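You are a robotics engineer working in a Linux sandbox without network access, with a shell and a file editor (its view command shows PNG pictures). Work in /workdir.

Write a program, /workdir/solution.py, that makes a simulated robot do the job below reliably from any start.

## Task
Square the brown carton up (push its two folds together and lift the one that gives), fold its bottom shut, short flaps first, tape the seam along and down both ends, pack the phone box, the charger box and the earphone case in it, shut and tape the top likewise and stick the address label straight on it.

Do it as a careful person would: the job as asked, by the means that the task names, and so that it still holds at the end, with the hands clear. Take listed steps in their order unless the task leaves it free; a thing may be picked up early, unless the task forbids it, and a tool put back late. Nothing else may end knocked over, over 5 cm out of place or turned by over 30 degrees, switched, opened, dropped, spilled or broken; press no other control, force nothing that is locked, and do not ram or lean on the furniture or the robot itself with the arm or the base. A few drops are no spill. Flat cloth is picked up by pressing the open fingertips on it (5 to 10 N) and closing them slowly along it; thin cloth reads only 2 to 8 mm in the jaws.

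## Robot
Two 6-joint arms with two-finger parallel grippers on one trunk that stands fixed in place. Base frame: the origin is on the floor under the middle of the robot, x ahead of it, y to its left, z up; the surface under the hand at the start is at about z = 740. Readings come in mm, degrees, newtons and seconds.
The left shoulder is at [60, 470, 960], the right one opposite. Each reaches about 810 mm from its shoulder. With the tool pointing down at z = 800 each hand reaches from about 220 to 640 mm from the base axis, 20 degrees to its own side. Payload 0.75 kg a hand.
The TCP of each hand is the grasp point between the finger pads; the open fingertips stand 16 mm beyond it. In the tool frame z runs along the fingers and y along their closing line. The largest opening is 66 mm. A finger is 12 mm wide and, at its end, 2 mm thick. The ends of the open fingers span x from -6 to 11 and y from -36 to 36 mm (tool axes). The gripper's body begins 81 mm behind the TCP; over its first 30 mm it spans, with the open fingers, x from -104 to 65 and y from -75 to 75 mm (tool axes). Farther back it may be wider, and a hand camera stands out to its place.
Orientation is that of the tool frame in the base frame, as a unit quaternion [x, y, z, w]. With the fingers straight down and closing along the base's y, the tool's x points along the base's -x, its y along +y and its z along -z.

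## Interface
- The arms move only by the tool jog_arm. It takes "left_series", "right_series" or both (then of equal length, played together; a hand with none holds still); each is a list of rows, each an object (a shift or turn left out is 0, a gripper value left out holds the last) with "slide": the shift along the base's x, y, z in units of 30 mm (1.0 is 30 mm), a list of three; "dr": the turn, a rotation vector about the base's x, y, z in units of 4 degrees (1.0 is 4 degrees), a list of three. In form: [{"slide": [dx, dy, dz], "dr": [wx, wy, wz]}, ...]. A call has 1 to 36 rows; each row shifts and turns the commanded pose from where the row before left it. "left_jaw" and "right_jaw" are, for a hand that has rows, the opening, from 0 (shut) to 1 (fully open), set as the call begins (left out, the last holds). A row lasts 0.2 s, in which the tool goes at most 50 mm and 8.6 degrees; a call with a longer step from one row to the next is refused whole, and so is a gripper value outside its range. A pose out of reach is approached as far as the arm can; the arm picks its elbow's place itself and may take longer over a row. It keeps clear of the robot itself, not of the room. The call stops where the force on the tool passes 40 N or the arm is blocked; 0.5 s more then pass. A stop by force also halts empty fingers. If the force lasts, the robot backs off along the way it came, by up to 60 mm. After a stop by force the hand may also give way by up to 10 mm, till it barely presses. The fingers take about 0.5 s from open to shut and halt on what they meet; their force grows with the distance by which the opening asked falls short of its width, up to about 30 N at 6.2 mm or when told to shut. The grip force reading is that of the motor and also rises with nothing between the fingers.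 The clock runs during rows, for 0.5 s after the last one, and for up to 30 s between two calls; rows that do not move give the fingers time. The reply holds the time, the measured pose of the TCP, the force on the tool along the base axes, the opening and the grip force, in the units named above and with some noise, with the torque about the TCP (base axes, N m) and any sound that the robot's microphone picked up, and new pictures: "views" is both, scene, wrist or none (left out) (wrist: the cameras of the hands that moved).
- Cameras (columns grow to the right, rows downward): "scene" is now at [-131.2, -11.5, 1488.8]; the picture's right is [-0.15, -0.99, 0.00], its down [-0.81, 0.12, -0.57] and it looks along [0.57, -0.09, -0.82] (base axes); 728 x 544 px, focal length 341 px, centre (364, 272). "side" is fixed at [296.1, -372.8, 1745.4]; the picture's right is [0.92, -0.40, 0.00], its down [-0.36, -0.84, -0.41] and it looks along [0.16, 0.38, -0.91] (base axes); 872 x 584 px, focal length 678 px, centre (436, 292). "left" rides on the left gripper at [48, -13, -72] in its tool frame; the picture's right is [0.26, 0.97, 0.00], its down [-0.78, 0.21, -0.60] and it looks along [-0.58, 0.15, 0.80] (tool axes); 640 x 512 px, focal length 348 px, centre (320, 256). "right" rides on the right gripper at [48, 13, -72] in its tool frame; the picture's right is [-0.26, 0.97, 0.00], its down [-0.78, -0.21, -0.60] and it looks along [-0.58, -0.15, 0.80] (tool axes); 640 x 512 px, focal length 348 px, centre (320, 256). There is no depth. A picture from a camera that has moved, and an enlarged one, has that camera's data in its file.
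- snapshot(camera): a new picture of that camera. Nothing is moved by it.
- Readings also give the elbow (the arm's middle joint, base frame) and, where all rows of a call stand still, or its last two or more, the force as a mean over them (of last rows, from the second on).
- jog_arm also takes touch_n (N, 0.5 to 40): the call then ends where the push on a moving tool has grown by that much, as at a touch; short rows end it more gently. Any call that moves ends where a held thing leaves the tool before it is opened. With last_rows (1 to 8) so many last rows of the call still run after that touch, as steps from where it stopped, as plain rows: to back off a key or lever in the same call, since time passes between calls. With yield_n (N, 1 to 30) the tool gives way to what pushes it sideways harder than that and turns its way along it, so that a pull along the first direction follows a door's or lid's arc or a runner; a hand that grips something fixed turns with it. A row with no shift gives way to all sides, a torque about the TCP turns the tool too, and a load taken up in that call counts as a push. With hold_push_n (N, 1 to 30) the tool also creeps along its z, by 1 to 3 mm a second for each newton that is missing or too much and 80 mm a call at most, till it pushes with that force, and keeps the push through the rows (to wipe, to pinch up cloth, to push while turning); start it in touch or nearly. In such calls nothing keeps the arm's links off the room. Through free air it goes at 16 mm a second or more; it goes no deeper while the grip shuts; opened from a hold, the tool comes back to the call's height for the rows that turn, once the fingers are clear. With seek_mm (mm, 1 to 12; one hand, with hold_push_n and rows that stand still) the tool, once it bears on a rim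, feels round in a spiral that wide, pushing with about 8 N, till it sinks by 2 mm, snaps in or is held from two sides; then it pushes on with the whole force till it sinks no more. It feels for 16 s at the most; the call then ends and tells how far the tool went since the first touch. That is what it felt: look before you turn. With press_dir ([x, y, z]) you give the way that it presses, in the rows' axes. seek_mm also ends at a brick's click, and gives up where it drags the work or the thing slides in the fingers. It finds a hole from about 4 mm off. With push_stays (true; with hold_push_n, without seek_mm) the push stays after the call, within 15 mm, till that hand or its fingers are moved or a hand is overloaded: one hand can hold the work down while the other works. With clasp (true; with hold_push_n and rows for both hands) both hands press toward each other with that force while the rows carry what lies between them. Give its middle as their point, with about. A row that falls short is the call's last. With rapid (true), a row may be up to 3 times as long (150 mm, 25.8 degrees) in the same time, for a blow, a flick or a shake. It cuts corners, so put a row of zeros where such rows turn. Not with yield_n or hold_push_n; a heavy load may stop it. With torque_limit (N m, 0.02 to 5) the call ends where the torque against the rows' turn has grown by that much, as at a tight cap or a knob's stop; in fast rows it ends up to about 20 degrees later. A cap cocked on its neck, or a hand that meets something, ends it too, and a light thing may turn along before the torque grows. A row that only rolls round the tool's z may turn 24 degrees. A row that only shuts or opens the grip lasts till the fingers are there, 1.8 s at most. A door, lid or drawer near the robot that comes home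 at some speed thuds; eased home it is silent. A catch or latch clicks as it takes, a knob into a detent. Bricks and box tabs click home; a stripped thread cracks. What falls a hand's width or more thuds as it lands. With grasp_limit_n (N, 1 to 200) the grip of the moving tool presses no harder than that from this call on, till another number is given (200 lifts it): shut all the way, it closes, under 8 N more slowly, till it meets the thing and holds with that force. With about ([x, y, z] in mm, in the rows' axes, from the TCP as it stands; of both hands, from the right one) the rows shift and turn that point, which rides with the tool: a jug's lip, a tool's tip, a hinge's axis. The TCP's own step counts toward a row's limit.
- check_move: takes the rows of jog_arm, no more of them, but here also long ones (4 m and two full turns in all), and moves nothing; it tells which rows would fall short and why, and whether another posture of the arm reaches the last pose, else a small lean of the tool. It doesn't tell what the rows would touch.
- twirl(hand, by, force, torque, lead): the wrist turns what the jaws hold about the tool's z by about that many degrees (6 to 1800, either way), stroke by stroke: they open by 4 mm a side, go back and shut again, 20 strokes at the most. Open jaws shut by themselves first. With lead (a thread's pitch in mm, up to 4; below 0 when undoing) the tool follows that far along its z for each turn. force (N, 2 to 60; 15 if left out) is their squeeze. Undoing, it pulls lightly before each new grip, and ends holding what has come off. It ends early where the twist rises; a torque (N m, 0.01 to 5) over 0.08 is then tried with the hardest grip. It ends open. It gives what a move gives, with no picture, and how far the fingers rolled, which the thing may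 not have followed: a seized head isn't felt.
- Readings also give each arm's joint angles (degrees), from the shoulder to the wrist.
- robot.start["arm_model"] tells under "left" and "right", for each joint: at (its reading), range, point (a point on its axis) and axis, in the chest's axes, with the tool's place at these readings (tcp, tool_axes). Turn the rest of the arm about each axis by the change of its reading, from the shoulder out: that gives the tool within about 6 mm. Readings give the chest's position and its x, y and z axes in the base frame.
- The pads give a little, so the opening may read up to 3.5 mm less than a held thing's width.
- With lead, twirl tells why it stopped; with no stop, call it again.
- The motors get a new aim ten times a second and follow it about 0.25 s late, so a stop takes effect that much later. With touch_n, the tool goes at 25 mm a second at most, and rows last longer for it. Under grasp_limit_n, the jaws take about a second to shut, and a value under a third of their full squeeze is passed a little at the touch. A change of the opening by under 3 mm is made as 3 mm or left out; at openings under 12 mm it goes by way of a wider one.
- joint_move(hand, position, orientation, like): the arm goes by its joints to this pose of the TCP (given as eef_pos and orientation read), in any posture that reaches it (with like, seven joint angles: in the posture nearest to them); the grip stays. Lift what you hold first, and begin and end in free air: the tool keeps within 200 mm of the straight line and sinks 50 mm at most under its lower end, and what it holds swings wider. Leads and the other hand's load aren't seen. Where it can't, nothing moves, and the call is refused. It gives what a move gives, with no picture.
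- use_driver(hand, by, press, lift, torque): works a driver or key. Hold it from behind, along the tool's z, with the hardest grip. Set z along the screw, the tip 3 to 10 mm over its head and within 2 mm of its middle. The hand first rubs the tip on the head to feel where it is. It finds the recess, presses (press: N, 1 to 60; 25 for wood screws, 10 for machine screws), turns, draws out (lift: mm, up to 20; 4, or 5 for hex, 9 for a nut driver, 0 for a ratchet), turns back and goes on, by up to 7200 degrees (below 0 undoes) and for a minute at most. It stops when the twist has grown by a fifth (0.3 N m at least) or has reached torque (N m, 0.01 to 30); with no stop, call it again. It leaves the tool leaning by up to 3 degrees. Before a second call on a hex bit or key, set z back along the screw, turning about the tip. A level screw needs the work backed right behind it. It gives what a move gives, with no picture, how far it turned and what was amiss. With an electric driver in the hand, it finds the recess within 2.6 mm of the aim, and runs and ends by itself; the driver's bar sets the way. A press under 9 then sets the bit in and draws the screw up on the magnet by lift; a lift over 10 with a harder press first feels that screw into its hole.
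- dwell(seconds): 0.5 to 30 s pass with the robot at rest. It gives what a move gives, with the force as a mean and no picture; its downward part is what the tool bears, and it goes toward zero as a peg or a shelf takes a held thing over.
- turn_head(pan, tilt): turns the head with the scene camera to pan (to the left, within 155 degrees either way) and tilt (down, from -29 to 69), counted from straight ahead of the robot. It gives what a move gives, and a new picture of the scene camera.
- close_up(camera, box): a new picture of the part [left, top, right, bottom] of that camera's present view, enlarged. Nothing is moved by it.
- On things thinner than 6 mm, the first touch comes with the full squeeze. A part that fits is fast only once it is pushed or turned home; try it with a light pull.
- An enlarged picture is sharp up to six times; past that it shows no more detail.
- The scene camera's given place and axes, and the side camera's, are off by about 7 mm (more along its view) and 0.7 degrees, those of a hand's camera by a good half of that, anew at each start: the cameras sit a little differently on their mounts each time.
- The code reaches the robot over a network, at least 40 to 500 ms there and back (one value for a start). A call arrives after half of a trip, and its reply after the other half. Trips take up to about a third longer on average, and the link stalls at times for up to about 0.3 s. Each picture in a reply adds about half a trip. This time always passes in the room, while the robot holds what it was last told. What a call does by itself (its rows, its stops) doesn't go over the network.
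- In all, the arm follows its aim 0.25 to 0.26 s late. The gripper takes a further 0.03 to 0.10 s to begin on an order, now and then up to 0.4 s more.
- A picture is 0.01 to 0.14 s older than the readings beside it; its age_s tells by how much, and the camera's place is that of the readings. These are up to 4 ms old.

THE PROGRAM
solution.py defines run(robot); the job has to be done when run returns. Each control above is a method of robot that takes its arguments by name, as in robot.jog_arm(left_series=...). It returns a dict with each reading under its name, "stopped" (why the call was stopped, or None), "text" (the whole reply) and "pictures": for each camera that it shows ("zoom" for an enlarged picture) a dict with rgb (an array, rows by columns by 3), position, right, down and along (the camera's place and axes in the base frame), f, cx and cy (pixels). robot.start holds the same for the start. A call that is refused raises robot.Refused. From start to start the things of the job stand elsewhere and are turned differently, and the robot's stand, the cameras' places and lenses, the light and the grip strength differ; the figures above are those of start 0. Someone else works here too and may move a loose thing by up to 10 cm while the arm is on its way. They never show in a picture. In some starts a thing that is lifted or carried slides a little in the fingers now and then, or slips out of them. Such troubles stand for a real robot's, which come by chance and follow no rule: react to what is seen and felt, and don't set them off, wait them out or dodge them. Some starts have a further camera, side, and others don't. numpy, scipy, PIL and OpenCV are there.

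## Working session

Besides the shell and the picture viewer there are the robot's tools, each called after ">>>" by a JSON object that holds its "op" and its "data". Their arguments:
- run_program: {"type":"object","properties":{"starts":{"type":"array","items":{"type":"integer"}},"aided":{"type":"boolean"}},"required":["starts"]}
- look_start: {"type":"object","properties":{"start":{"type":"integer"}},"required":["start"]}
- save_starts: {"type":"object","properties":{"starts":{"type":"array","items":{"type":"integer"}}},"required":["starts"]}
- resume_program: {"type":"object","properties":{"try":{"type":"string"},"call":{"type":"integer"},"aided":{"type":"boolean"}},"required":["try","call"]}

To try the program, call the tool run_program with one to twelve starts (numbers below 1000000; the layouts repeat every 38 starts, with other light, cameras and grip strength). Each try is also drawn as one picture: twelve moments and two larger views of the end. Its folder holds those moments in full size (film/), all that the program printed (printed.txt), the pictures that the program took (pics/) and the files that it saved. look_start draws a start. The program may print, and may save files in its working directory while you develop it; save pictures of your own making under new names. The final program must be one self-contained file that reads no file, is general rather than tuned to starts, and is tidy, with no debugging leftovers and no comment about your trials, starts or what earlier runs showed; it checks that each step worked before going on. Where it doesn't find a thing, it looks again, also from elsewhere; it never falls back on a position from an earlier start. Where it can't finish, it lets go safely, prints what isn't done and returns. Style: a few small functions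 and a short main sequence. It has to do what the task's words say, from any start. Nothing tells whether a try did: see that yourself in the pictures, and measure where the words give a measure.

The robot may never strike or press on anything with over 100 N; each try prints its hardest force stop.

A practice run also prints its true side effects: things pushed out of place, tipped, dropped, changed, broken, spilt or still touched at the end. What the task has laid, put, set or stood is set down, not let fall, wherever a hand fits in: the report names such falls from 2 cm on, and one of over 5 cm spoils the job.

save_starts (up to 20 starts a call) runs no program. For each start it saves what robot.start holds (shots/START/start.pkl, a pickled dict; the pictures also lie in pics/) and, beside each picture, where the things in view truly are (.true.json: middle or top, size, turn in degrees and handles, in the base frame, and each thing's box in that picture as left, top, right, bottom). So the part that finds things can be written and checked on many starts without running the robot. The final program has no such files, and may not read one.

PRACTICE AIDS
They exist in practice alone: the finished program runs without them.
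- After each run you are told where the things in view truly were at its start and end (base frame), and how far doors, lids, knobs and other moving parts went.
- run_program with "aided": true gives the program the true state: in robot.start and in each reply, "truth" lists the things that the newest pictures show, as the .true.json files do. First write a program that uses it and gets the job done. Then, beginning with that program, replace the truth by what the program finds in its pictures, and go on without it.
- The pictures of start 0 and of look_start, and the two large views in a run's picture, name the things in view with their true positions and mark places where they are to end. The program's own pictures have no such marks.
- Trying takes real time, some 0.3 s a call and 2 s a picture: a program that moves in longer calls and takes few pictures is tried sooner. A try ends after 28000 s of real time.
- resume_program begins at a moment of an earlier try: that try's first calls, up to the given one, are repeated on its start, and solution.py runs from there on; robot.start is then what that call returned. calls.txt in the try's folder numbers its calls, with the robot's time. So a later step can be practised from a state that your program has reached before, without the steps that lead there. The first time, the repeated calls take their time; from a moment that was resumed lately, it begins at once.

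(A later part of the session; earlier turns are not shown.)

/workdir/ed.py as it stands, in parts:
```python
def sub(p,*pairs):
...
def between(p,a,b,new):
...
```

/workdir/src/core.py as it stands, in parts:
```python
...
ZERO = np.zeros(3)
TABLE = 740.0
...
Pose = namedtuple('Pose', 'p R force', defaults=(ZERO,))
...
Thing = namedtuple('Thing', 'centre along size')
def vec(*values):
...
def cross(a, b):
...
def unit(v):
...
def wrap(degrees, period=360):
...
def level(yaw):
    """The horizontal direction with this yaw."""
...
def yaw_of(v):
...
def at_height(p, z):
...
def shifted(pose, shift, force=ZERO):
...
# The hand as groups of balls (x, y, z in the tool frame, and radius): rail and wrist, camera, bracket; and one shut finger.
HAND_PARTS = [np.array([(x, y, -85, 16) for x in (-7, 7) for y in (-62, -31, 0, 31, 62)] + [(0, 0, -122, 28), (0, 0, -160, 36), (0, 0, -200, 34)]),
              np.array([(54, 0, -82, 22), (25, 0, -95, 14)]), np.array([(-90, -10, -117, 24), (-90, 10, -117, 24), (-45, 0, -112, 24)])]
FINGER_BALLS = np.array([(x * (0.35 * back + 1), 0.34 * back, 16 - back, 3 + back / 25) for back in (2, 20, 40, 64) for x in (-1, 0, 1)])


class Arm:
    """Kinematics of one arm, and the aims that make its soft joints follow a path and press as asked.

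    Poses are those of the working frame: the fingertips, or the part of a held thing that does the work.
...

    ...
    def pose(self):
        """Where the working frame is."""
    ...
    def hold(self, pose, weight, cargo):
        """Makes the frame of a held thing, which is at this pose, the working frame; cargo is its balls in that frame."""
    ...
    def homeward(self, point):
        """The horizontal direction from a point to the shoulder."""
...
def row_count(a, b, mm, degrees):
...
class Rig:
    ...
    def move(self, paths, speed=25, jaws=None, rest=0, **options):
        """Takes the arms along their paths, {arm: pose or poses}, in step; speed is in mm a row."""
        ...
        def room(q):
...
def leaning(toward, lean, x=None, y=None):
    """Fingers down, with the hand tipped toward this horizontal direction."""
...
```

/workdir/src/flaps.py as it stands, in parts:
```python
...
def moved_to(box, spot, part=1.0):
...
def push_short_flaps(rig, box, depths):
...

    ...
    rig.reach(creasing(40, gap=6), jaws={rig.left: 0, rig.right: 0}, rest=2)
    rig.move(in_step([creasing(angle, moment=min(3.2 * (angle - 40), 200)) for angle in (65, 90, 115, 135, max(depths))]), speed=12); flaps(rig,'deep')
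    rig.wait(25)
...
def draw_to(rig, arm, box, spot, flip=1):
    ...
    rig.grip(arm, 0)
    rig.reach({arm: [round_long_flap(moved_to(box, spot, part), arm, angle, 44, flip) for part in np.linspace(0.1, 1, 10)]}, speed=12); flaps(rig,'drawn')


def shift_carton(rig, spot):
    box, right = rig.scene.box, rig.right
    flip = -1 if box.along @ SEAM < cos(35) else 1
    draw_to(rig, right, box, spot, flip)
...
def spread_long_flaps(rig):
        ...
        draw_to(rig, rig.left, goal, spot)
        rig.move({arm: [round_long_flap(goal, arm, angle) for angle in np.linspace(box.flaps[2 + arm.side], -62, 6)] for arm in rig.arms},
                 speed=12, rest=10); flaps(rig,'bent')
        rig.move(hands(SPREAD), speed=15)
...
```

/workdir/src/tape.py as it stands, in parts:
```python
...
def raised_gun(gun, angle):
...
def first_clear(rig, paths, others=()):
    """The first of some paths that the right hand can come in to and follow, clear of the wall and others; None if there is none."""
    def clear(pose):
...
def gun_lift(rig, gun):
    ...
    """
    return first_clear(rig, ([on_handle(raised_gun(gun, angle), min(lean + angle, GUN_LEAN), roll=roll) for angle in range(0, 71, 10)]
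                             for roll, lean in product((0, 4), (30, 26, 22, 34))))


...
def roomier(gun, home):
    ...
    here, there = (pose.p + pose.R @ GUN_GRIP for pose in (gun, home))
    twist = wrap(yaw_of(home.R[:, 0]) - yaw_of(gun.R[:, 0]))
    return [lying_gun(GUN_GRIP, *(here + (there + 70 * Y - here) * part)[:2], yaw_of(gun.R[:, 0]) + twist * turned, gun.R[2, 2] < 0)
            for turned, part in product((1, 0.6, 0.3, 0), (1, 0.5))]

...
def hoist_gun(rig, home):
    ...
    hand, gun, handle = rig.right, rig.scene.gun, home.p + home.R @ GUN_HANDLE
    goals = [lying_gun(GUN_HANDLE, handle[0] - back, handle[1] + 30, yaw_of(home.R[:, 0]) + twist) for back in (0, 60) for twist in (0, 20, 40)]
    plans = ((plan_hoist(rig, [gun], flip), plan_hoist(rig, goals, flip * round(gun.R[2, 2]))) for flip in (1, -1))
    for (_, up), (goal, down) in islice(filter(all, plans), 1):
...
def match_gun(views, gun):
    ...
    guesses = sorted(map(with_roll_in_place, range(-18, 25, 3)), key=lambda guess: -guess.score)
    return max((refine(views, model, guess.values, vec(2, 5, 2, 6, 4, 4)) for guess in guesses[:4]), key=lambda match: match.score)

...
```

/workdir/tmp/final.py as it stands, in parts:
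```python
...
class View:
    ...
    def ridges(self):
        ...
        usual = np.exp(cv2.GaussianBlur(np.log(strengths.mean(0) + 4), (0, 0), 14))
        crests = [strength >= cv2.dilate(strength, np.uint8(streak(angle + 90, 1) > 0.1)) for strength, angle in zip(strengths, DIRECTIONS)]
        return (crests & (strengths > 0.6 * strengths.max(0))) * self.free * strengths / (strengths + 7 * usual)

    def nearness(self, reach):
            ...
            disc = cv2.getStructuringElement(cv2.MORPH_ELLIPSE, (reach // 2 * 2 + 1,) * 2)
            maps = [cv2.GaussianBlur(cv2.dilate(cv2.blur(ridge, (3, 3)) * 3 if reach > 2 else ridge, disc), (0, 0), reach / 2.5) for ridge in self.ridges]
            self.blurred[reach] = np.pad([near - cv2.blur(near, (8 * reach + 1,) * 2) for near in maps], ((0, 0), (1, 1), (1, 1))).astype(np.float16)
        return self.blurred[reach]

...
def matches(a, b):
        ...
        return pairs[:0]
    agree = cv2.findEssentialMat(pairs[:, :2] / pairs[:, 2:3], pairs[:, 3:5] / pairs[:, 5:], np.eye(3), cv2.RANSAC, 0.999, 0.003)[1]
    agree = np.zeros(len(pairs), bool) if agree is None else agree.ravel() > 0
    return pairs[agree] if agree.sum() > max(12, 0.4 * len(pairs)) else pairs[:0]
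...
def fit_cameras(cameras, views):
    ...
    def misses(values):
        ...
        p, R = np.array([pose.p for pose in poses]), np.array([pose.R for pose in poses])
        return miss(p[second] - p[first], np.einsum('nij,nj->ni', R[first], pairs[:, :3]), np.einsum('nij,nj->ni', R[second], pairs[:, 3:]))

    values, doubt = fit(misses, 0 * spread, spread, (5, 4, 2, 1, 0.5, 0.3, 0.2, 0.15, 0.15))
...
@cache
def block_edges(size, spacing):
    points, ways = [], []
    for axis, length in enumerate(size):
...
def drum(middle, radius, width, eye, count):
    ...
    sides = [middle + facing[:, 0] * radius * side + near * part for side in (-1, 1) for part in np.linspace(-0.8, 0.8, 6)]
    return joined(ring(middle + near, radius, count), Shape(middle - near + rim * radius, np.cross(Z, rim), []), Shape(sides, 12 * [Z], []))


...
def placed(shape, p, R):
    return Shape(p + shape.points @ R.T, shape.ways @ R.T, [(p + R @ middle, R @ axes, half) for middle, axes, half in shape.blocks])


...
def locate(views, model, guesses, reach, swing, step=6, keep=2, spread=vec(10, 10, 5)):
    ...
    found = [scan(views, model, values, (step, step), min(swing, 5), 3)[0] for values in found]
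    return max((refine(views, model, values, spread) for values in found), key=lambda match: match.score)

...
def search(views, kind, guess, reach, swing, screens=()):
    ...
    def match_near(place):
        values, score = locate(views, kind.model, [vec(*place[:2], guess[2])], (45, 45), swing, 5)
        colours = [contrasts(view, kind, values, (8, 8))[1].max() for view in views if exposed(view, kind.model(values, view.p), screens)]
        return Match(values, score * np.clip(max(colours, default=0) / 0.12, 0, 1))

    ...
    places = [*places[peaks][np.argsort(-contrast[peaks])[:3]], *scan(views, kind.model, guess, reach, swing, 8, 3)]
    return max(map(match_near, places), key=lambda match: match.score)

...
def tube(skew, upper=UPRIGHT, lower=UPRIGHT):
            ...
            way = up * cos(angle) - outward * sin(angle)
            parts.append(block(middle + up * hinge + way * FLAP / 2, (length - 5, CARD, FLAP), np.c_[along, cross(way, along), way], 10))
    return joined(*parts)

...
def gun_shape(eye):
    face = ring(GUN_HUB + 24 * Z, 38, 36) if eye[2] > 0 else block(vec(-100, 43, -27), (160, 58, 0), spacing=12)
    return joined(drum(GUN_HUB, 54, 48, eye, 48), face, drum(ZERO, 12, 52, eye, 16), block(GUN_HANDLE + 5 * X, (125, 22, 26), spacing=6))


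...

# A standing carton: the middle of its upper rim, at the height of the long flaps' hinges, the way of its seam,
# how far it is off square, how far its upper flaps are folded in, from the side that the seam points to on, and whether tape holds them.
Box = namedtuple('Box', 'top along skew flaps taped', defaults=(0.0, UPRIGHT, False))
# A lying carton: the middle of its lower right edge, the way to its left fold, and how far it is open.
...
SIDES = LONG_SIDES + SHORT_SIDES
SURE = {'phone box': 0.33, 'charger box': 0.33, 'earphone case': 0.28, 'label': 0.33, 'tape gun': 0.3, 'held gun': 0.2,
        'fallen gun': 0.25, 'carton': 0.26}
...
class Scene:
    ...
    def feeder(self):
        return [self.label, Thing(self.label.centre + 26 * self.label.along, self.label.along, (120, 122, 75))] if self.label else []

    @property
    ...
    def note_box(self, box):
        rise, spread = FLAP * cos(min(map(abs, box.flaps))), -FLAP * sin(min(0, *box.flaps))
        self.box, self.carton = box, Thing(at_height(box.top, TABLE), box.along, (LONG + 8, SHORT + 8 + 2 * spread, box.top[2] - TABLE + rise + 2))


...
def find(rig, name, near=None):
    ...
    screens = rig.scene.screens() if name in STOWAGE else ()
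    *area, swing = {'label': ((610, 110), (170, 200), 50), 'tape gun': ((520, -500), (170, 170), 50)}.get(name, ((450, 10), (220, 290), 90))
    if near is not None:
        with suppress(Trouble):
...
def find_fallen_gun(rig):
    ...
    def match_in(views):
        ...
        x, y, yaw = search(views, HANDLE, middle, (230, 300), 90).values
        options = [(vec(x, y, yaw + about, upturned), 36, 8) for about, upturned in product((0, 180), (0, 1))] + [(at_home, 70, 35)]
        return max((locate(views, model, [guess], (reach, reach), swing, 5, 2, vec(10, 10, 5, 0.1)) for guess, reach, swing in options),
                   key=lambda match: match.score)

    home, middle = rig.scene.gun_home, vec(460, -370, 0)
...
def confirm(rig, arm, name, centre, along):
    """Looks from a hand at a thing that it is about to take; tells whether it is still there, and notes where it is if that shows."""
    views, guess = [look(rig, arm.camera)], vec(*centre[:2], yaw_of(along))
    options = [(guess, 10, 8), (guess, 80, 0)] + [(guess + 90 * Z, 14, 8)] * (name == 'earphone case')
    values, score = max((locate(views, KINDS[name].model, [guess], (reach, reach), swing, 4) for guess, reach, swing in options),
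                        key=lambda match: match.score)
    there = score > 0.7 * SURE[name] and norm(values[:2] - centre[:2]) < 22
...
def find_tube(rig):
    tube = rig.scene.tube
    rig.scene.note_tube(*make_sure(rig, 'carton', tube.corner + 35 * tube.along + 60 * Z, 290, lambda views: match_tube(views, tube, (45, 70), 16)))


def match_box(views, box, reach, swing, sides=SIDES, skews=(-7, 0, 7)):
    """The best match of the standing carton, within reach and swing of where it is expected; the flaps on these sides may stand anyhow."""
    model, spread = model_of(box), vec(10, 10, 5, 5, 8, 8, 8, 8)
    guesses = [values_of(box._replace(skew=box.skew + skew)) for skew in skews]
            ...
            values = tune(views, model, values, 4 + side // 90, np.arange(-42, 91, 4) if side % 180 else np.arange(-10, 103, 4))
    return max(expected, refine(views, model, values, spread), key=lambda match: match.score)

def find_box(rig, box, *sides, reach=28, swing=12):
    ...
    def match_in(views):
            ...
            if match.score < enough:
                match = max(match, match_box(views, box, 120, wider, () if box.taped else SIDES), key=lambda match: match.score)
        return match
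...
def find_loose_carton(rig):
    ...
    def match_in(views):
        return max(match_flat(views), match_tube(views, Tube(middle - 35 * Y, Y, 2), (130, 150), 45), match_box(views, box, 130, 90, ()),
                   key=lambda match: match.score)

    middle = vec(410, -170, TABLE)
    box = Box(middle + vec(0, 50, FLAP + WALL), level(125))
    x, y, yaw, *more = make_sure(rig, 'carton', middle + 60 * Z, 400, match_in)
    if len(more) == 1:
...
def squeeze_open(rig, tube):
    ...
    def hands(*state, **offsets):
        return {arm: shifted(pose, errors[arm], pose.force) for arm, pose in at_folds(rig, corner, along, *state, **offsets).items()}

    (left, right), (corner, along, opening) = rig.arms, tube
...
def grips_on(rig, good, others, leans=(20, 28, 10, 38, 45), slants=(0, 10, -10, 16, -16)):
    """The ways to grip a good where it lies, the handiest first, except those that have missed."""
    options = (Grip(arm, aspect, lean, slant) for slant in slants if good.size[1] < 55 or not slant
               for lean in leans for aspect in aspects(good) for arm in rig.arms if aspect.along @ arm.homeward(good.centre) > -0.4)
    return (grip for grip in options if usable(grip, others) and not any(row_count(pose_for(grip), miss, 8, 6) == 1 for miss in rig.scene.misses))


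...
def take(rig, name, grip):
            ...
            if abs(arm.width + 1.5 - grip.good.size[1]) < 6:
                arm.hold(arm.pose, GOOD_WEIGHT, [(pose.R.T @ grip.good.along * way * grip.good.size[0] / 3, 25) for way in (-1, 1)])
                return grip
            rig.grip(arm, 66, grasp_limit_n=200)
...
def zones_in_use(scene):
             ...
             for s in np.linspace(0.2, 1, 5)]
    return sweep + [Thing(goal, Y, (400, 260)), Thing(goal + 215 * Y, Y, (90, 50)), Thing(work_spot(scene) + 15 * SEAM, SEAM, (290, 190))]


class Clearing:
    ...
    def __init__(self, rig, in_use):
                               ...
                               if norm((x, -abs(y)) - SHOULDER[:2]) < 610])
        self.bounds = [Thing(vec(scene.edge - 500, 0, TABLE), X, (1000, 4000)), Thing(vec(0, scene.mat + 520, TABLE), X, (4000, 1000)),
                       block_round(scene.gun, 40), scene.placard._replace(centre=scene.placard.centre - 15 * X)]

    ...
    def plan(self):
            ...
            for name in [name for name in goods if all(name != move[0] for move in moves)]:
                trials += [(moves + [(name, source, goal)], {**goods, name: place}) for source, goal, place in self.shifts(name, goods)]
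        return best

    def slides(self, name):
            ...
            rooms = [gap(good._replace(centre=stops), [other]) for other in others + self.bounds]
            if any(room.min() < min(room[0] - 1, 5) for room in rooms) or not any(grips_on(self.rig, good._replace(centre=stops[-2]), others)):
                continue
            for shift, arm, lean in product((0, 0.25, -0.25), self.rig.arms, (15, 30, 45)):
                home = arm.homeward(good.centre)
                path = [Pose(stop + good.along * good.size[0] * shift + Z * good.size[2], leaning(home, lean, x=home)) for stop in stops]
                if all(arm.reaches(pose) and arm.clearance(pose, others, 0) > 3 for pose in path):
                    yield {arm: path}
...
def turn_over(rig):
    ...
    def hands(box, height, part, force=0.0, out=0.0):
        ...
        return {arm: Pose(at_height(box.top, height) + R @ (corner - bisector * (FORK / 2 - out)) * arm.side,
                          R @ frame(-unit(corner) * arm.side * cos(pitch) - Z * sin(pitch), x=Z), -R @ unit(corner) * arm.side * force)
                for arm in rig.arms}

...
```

```bash
cd /workdir && cat > tmp/e.py <<'EOF'
from ed import *
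between('src/core.py','HAND_PARTS = [','\n\nclass Arm','''HAND_PARTS = [np.array([(x, y, -85, 16) for x in (-7, 7) for y in (-62, -31, 0, 31, 62)]
                       + [(0, 0, -122, 28), (0, 0, -160, 36), (0, 0, -200, 34)]),
              np.array([(54, 0, -82, 22), (25, 0, -95, 14)]),
              np.array([(-90, -10, -117, 24), (-90, 10, -117, 24), (-45, 0, -112, 24)])]
FINGER_BALLS = np.array([(x * (0.35 * back + 1), 0.34 * back, 16 - back, 3 + back / 25)
                         for back in (2, 20, 40, 64) for x in (-1, 0, 1)])
''')
sub('src/sight.py',
'''> 0.1)) for strength, angle in zip(strengths, DIRECTIONS)]''','''> 0.1))
                  for strength, angle in zip(strengths, DIRECTIONS)]''',
'''            maps = [cv2.GaussianBlur(cv2.dilate(cv2.blur(ridge, (3, 3)) * 3 if reach > 2 else ridge, disc), (0, 0), reach / 2.5) for ridge in self.ridges]
            self.blurred[reach] = np.pad([near - cv2.blur(near, (8 * reach + 1,) * 2) for near in maps], ((0, 0), (1, 1), (1, 1))).astype(np.float16)
''','''            maps = (cv2.dilate(cv2.blur(ridge, (3, 3)) * 3 if reach > 2 else ridge, disc) for ridge in self.ridges)
            maps = (cv2.GaussianBlur(near, (0, 0), reach / 2.5) for near in maps)
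            maps = [near - cv2.blur(near, (8 * reach + 1,) * 2) for near in maps]
            self.blurred[reach] = np.pad(maps, ((0, 0), (1, 1), (1, 1))).astype(np.float16)
''',
'''    agree = cv2.findEssentialMat(pairs[:, :2] / pairs[:, 2:3], pairs[:, 3:5] / pairs[:, 5:], np.eye(3), cv2.RANSAC, 0.999, 0.003)[1]
''','''    spots = pairs[:, :2] / pairs[:, 2:3], pairs[:, 3:5] / pairs[:, 5:]
    agree = cv2.findEssentialMat(*spots, np.eye(3), cv2.RANSAC, 0.999, 0.003)[1]
''',
'''        return miss(p[second] - p[first], np.einsum('nij,nj->ni', R[first], pairs[:, :3]), np.einsum('nij,nj->ni', R[second], pairs[:, 3:]))
''','''        rays = np.einsum('nij,nj->ni', R[first], pairs[:, :3]), np.einsum('nij,nj->ni', R[second], pairs[:, 3:])
        return miss(p[second] - p[first], *rays)
''')
sub('src/find.py',
'''@cache
def block_edges''','''def best_of(matches):
    return max(matches, key=lambda match: match.score)


@cache
def block_edges''',
'''    return joined(ring(middle + near, radius, count), Shape(middle - near + rim * radius, np.cross(Z, rim), []), Shape(sides, 12 * [Z], []))
''','''    far = Shape(middle - near + rim * radius, np.cross(Z, rim), [])
    return joined(ring(middle + near, radius, count), far, Shape(sides, 12 * [Z], []))
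''',
'''    return Shape(p + shape.points @ R.T, shape.ways @ R.T, [(p + R @ middle, R @ axes, half) for middle, axes, half in shape.blocks])
''','''    blocks = [(p + R @ middle, R @ axes, half) for middle, axes, half in shape.blocks]
    return Shape(p + shape.points @ R.T, shape.ways @ R.T, blocks)
''',
'''[1].max() for view in views if exposed(view''','''[1].max()
                   for view in views if exposed(view''',
'''            parts.append(block(middle + up * hinge + way * FLAP / 2, (length - 5, CARD, FLAP), np.c_[along, cross(way, along), way], 10))
''','''            axes = np.c_[along, cross(way, along), way]
            parts.append(block(middle + up * hinge + way * FLAP / 2, (length - 5, CARD, FLAP), axes, 10))
''',
'''    return joined(drum(GUN_HUB, 54, 48, eye, 48), face, drum(ZERO, 12, 52, eye, 16), block(GUN_HANDLE + 5 * X, (125, 22, 26), spacing=6))
''','''    handle = block(GUN_HANDLE + 5 * X, (125, 22, 26), spacing=6)
    return joined(drum(GUN_HUB, 54, 48, eye, 48), face, drum(ZERO, 12, 52, eye, 16), handle)
''',
'''max((refine(views, model, values, spread) for values in found), key=lambda match: match.score)''','''best_of(refine(views, model, values, spread) for values in found)''',
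'''max(map(match_near, places), key=lambda match: match.score)''','''best_of(map(match_near, places))''')
sub('src/scene.py',
'''# A standing carton: the middle of its upper rim, at the height of the long flaps' hinges, the way of its seam,
# how far it is off square, how far its upper flaps are folded in, from the side that the seam points to on, and whether tape holds them.
''','''# A standing carton: the middle of its upper rim, at the height of the long flaps' hinges, the way of its seam, how far it
# is off square, how far its upper flaps are folded in, from the side that the seam points to on, and whether tape holds them.
''',
'''        return [self.label, Thing(self.label.centre + 26 * self.label.along, self.label.along, (120, 122, 75))] if self.label else []
''','''        label = self.label
        return [label, Thing(label.centre + 26 * label.along, label.along, (120, 122, 75))] if label else []
''',
'''        self.box, self.carton = box, Thing(at_height(box.top, TABLE), box.along, (LONG + 8, SHORT + 8 + 2 * spread, box.top[2] - TABLE + rise + 2))
''','''        size = (LONG + 8, SHORT + 8 + 2 * spread, box.top[2] - TABLE + rise + 2)
        self.box, self.carton = box, Thing(at_height(box.top, TABLE), box.along, size)
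''',
'''    *area, swing = {'label': ((610, 110), (170, 200), 50), 'tape gun': ((520, -500), (170, 170), 50)}.get(name, ((450, 10), (220, 290), 90))
''','''    *area, swing = WHEREABOUTS['goods' if name in STOWAGE else name]
''',
'''SURE = {''','''# The part of the table where a thing is looked for: its middle and half sizes, and how far the thing may be turned.
WHEREABOUTS = {'goods': ((450, 10), (220, 290), 90), 'label': ((610, 110), (170, 200), 50),
               'tape gun': ((520, -500), (170, 170), 50)}
# The score from which a match is trusted.
SURE = {''',
'''        options = [(vec(x, y, yaw + about, upturned), 36, 8) for about, upturned in product((0, 180), (0, 1))] + [(at_home, 70, 35)]
        return max((locate(views, model, [guess], (reach, reach), swing, 5, 2, vec(10, 10, 5, 0.1)) for guess, reach, swing in options),
                   key=lambda match: match.score)
''','''        options = [(vec(x, y, yaw + about, upturned), 36, 8) for about, upturned in product((0, 180), (0, 1))]
        return best_of(locate(views, model, [guess], (reach, reach), swing, 5, 2, vec(10, 10, 5, 0.1))
                       for guess, reach, swing in options + [(at_home, 70, 35)])
''',
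'''    """Looks from a hand at a thing that it is about to take; tells whether it is still there, and notes where it is if that shows."""
''','''    """Looks from a hand at what it is about to take; tells whether it is still there, and notes where it is if that shows."""
''',
'''max((locate(views, KINDS[name].model, [guess], (reach, reach), swing, 4) for guess, reach, swing in options),
                        key=lambda match: match.score)''','''best_of(locate(views, KINDS[name].model, [guess], (reach, reach), swing, 4) for guess, reach, swing in options)''',
'''    tube = rig.scene.tube
    rig.scene.note_tube(*make_sure(rig, 'carton', tube.corner + 35 * tube.along + 60 * Z, 290, lambda views: match_tube(views, tube, (45, 70), 16)))
''','''    tube = rig.scene.tube
    middle = tube.corner + 35 * tube.along + 60 * Z
    rig.scene.note_tube(*make_sure(rig, 'carton', middle, 290, lambda views: match_tube(views, tube, (45, 70), 16)))
''',
'''    """The best match of the standing carton, within reach and swing of where it is expected; the flaps on these sides may stand anyhow."""
''','''    """The best match of the standing carton within reach and swing of this one; the flaps on these sides may stand anyhow."""
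''',
'''max(expected, refine(views, model, values, spread), key=lambda match: match.score)''','''best_of([expected, refine(views, model, values, spread)])''',
'''max(match, match_box(views, box, 120, wider, () if box.taped else SIDES), key=lambda match: match.score)''','''best_of([match, match_box(views, box, 120, wider, () if box.taped else SIDES)])''',
'''        return max(match_flat(views), match_tube(views, Tube(middle - 35 * Y, Y, 2), (130, 150), 45), match_box(views, box, 130, 90, ()),
                   key=lambda match: match.score)
''','''        return best_of([match_flat(views), match_tube(views, tube, (130, 150), 45), match_box(views, box, 130, 90, ())])
''',
'''    box = Box(middle + vec(0, 50, FLAP + WALL), level(125))
''','''    tube, box = Tube(middle - 35 * Y, Y, 2), Box(middle + vec(0, 50, FLAP + WALL), level(125))
''')
sub('src/square.py','''        return {arm: shifted(pose, errors[arm], pose.force) for arm, pose in at_folds(rig, corner, along, *state, **offsets).items()}
''','''        poses = at_folds(rig, corner, along, *state, **offsets)
        return {arm: shifted(pose, errors[arm], pose.force) for arm, pose in poses.items()}
''')
sub('src/goods.py',
'''    options = (Grip(arm, aspect, lean, slant) for slant in slants if good.size[1] < 55 or not slant
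               for lean in leans for aspect in aspects(good) for arm in rig.arms if aspect.along @ arm.homeward(good.centre) > -0.4)
    return (grip for grip in options if usable(grip, others) and not any(row_count(pose_for(grip), miss, 8, 6) == 1 for miss in rig.scene.misses))
''','''    for slant, lean, aspect, arm in product(slants if good.size[1] < 55 else (0,), leans, aspects(good), rig.arms):
        grip = Grip(arm, aspect, lean, slant)
        if (aspect.along @ arm.homeward(good.centre) > -0.4 and usable(grip, others)
                and all(row_count(pose_for(grip), miss, 8, 6) > 1 for miss in rig.scene.misses)):
            yield grip
''',
'''                arm.hold(arm.pose, GOOD_WEIGHT, [(pose.R.T @ grip.good.along * way * grip.good.size[0] / 3, 25) for way in (-1, 1)])
''','''                third = pose.R.T @ grip.good.along * grip.good.size[0] / 3
                arm.hold(arm.pose, GOOD_WEIGHT, [(-third, 25), (third, 25)])
''',
'''Thing(goal + 215 * Y, Y, (90, 50)), Thing(work_spot''','''Thing(goal + 215 * Y, Y, (90, 50)),
                    Thing(work_spot''',
'''        self.bounds = [Thing(vec(scene.edge - 500, 0, TABLE), X, (1000, 4000)), Thing(''','''        self.bounds = [Thing(vec(scene.edge - 500, 0, TABLE), X, (1000, 4000)),
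                       Thing(''',
'''{**goods, name: place}) for source, goal, place in self.shifts(name, goods)]''','''{**goods, name: place})
                           for source, goal, place in self.shifts(name, goods)]''',
'''            if any(room.min() < min(room[0] - 1, 5) for room in rooms) or not any(grips_on(self.rig, good._replace(centre=stops[-2]), others)):
''','''            blocked = any(room.min() < min(room[0] - 1, 5) for room in rooms)
            if blocked or not any(grips_on(self.rig, good._replace(centre=stops[-2]), others)):
''',
'''                home = arm.homeward(good.centre)
                path = [Pose(stop + good.along * good.size[0] * shift + Z * good.size[2], leaning(home, lean, x=home)) for stop in stops]
''','''                home, on_top = arm.homeward(good.centre), good.along * good.size[0] * shift + Z * good.size[2]
                path = [Pose(stop + on_top, leaning(home, lean, x=home)) for stop in stops]
''')
sub('src/flaps.py',
'''    rig.move(in_step([creasing(angle, moment=min(3.2 * (angle - 40), 200)) for angle in (65, 90, 115, 135, max(depths))]), speed=12)''',
'''    angles = (65, 90, 115, 135, max(depths))
    rig.move(in_step([creasing(angle, moment=min(3.2 * (angle - 40), 200)) for angle in angles]), speed=12)''',
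'''    rig.reach({arm: [round_long_flap(moved_to(box, spot, part), arm, angle, 44, flip) for part in np.linspace(0.1, 1, 10)]}, speed=12)''',
'''    path = [round_long_flap(moved_to(box, spot, part), arm, angle, 44, flip) for part in np.linspace(0.1, 1, 10)]
    rig.reach({arm: path}, speed=12)''',
'''-62, 6)] for arm in rig.arms},
                 speed=12, rest=10)''','''-62, 6)]
                  for arm in rig.arms}, speed=12, rest=10)''',
'''def shift_carton(rig, spot):
''','''def shift_carton(rig, spot):
    """Draws the open carton to a spot with the right hand alone."""
''')
sub('src/tape.py',
'''"""The first of some paths that the right hand can come in to and follow, clear of the wall and others; None if there is none."""''',
'''"""The first of some paths that the right hand can come in to and follow, clear of the wall and others, if any."""''',
'''    return first_clear(rig, ([on_handle(raised_gun(gun, angle), min(lean + angle, GUN_LEAN), roll=roll) for angle in range(0, 71, 10)]
                             for roll, lean in product((0, 4), (30, 26, 22, 34))))
''','''    paths = ([on_handle(raised_gun(gun, angle), min(lean + angle, GUN_LEAN), roll=roll) for angle in range(0, 71, 10)]
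             for roll, lean in product((0, 4), (30, 26, 22, 34)))
    return first_clear(rig, paths)
''',
'''    twist = wrap(yaw_of(home.R[:, 0]) - yaw_of(gun.R[:, 0]))
    return [lying_gun(GUN_GRIP, *(here + (there + 70 * Y - here) * part)[:2], yaw_of(gun.R[:, 0]) + twist * turned, gun.R[2, 2] < 0)
''','''    yaw, twist = yaw_of(gun.R[:, 0]), wrap(yaw_of(home.R[:, 0]) - yaw_of(gun.R[:, 0]))
    return [lying_gun(GUN_GRIP, *(here + (there + 70 * Y - here) * part)[:2], yaw + twist * turned, gun.R[2, 2] < 0)
''',
'''yaw_of(home.R[:, 0]) + twist) for back in (0, 60)''','''yaw_of(home.R[:, 0]) + twist)
             for back in (0, 60)''',
'''max((refine(views, model, guess.values, vec(2, 5, 2, 6, 4, 4)) for guess in guesses[:4]), key=lambda match: match.score)''','''best_of(refine(views, model, guess.values, vec(2, 5, 2, 6, 4, 4)) for guess in guesses[:4])''')
sub('src/flip.py','''x=Z), -R @ unit(corner) * arm.side * force)''','''x=Z),
                          -R @ unit(corner) * arm.side * force)''')
EOF
PYTHONPATH=. python3 tmp/e.py; ./final.py tmp/final.py; awk 'length>130 {print FNR": "$0}' tmp/final.py; grep -n "key=lambda match" tmp/final.py; ./mk.py x/m1.py; ./dryall.sh; python3 v/cf.py 2>&1 | tail -5
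```

```text
unused ['_', '__init__']
undefined []
local model {'eye'}
2420 lines; 1 over 130; []
1092:     values, score = best_of(locate(views, KINDS[name].model, [guess], (reach, reach), swing, 4) for guess, reach, swing in options)
711:    return max(matches, key=lambda match: match.score)
dry 25 ok 395 (l views_of 41/95/15)
l views_of x38 41/95/15; l push_short_flaps x1 44/58/10;
done
Traceback (most recent call last):
  File "/workdir/v/cf.py", line 4, in <module>
    for d in sorted(glob.glob('runs/13[45]_start*'))[int(sys.argv[1])::2]:
                                                         ~~~~~~~~^^^
IndexError: list index out of range
```

```bash
cd /workdir && cat > tmp/e.py <<'EOF'
from ed import *
sub('src/scene.py','''(reach, reach), swing, 4) for guess, reach, swing in options)''','''(reach, reach), swing, 4)
                            for guess, reach, swing in options)''')
EOF
PYTHONPATH=. python3 tmp/e.py; timeout 200 python3 v/cf.py 0 2>&1 | tail -6; ./final.py; head -30 solution.py; tail -45 solution.py
```

```text
('labe', True, True) 6 [33, 38, 41, 43, 48, 59]
('phon', True, False) 1 [39]
('phon', True, True) 29 [29, 32, 32, 34, 35, 35, 37, 37]
('t',) 138 [1, 1, 1, 1, 1, 1, 1, 1]
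('tape', False, True) 4 [41, 41, 41, 42]
('tape', True, True) 17 [32, 32, 32, 38, 39, 39, 40, 41]
unused ['_', '__init__']
undefined []
local model {'eye'}
2421 lines; 0 over 130; []
"""Squares a flat carton up, tapes its bottom, packs it, tapes its top and labels it.

The arms and cameras are first calibrated against each other from pictures. Things are found by matching their edges in
the pictures, and every step ends with a look at what it did. The main sequence is STEPS and run(), at the end.
Lengths are in mm, angles in degrees and forces in N.
"""
import math
from collections import namedtuple
from contextlib import suppress
from functools import cache, cached_property, lru_cache, partial
from itertools import combinations, islice, product

import cv2
import numpy as np
from scipy.spatial.transform import Rotation

X, Y, Z = np.eye(3)
ZERO = np.zeros(3)
TABLE = 740.0


class Trouble(Exception):
    """A step did not work out."""


class Dropped(Trouble):
    """What a hand held has slipped out of it."""


# ---------------------------------------------------------------- geometry
        for name in STOWAGE:
            find(rig, name, scene.goods[name].centre if name in scene.goods else None)


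def look_again(rig):
    """Finds the carton after trouble, and brings the tape gun back if it was dropped."""
    find_carton(rig)
    if rig.scene.gun_home:
        bring_gun_home(rig)
        find_carton(rig)


def attempt(rig, step):
    """Tells whether a step worked; after trouble it is taken up again from what is then seen."""
    for retry in range(4):
        try:
            if retry:
                look_again(rig)
            step(rig)
            return True
        except Exception as trouble:
            print(f'Trouble: {trouble}')
            let_go(rig)
    return False


STEPS = {
    'calibrate the arms': calibrate,
    'find the things': survey,
    'square the carton up': square_up,
    'shut and tape its bottom': lambda rig: seal(rig, fold_bottom),
    'turn it over': turn_over,
    **{f'pack the {name}': partial(pack_good, name=name) for name in STOWAGE},
    'shut and tape its top': lambda rig: seal(rig, fold_top),
    'stick the label on': stick_label,
}


def run(robot):
    rig = Rig(robot)
    for done, step in enumerate(STEPS.values()):
        if not attempt(rig, step):
            print('Not done: ' + ', '.join(list(STEPS)[done:]))
            return
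    print('The carton is packed, taped and labelled.')
```

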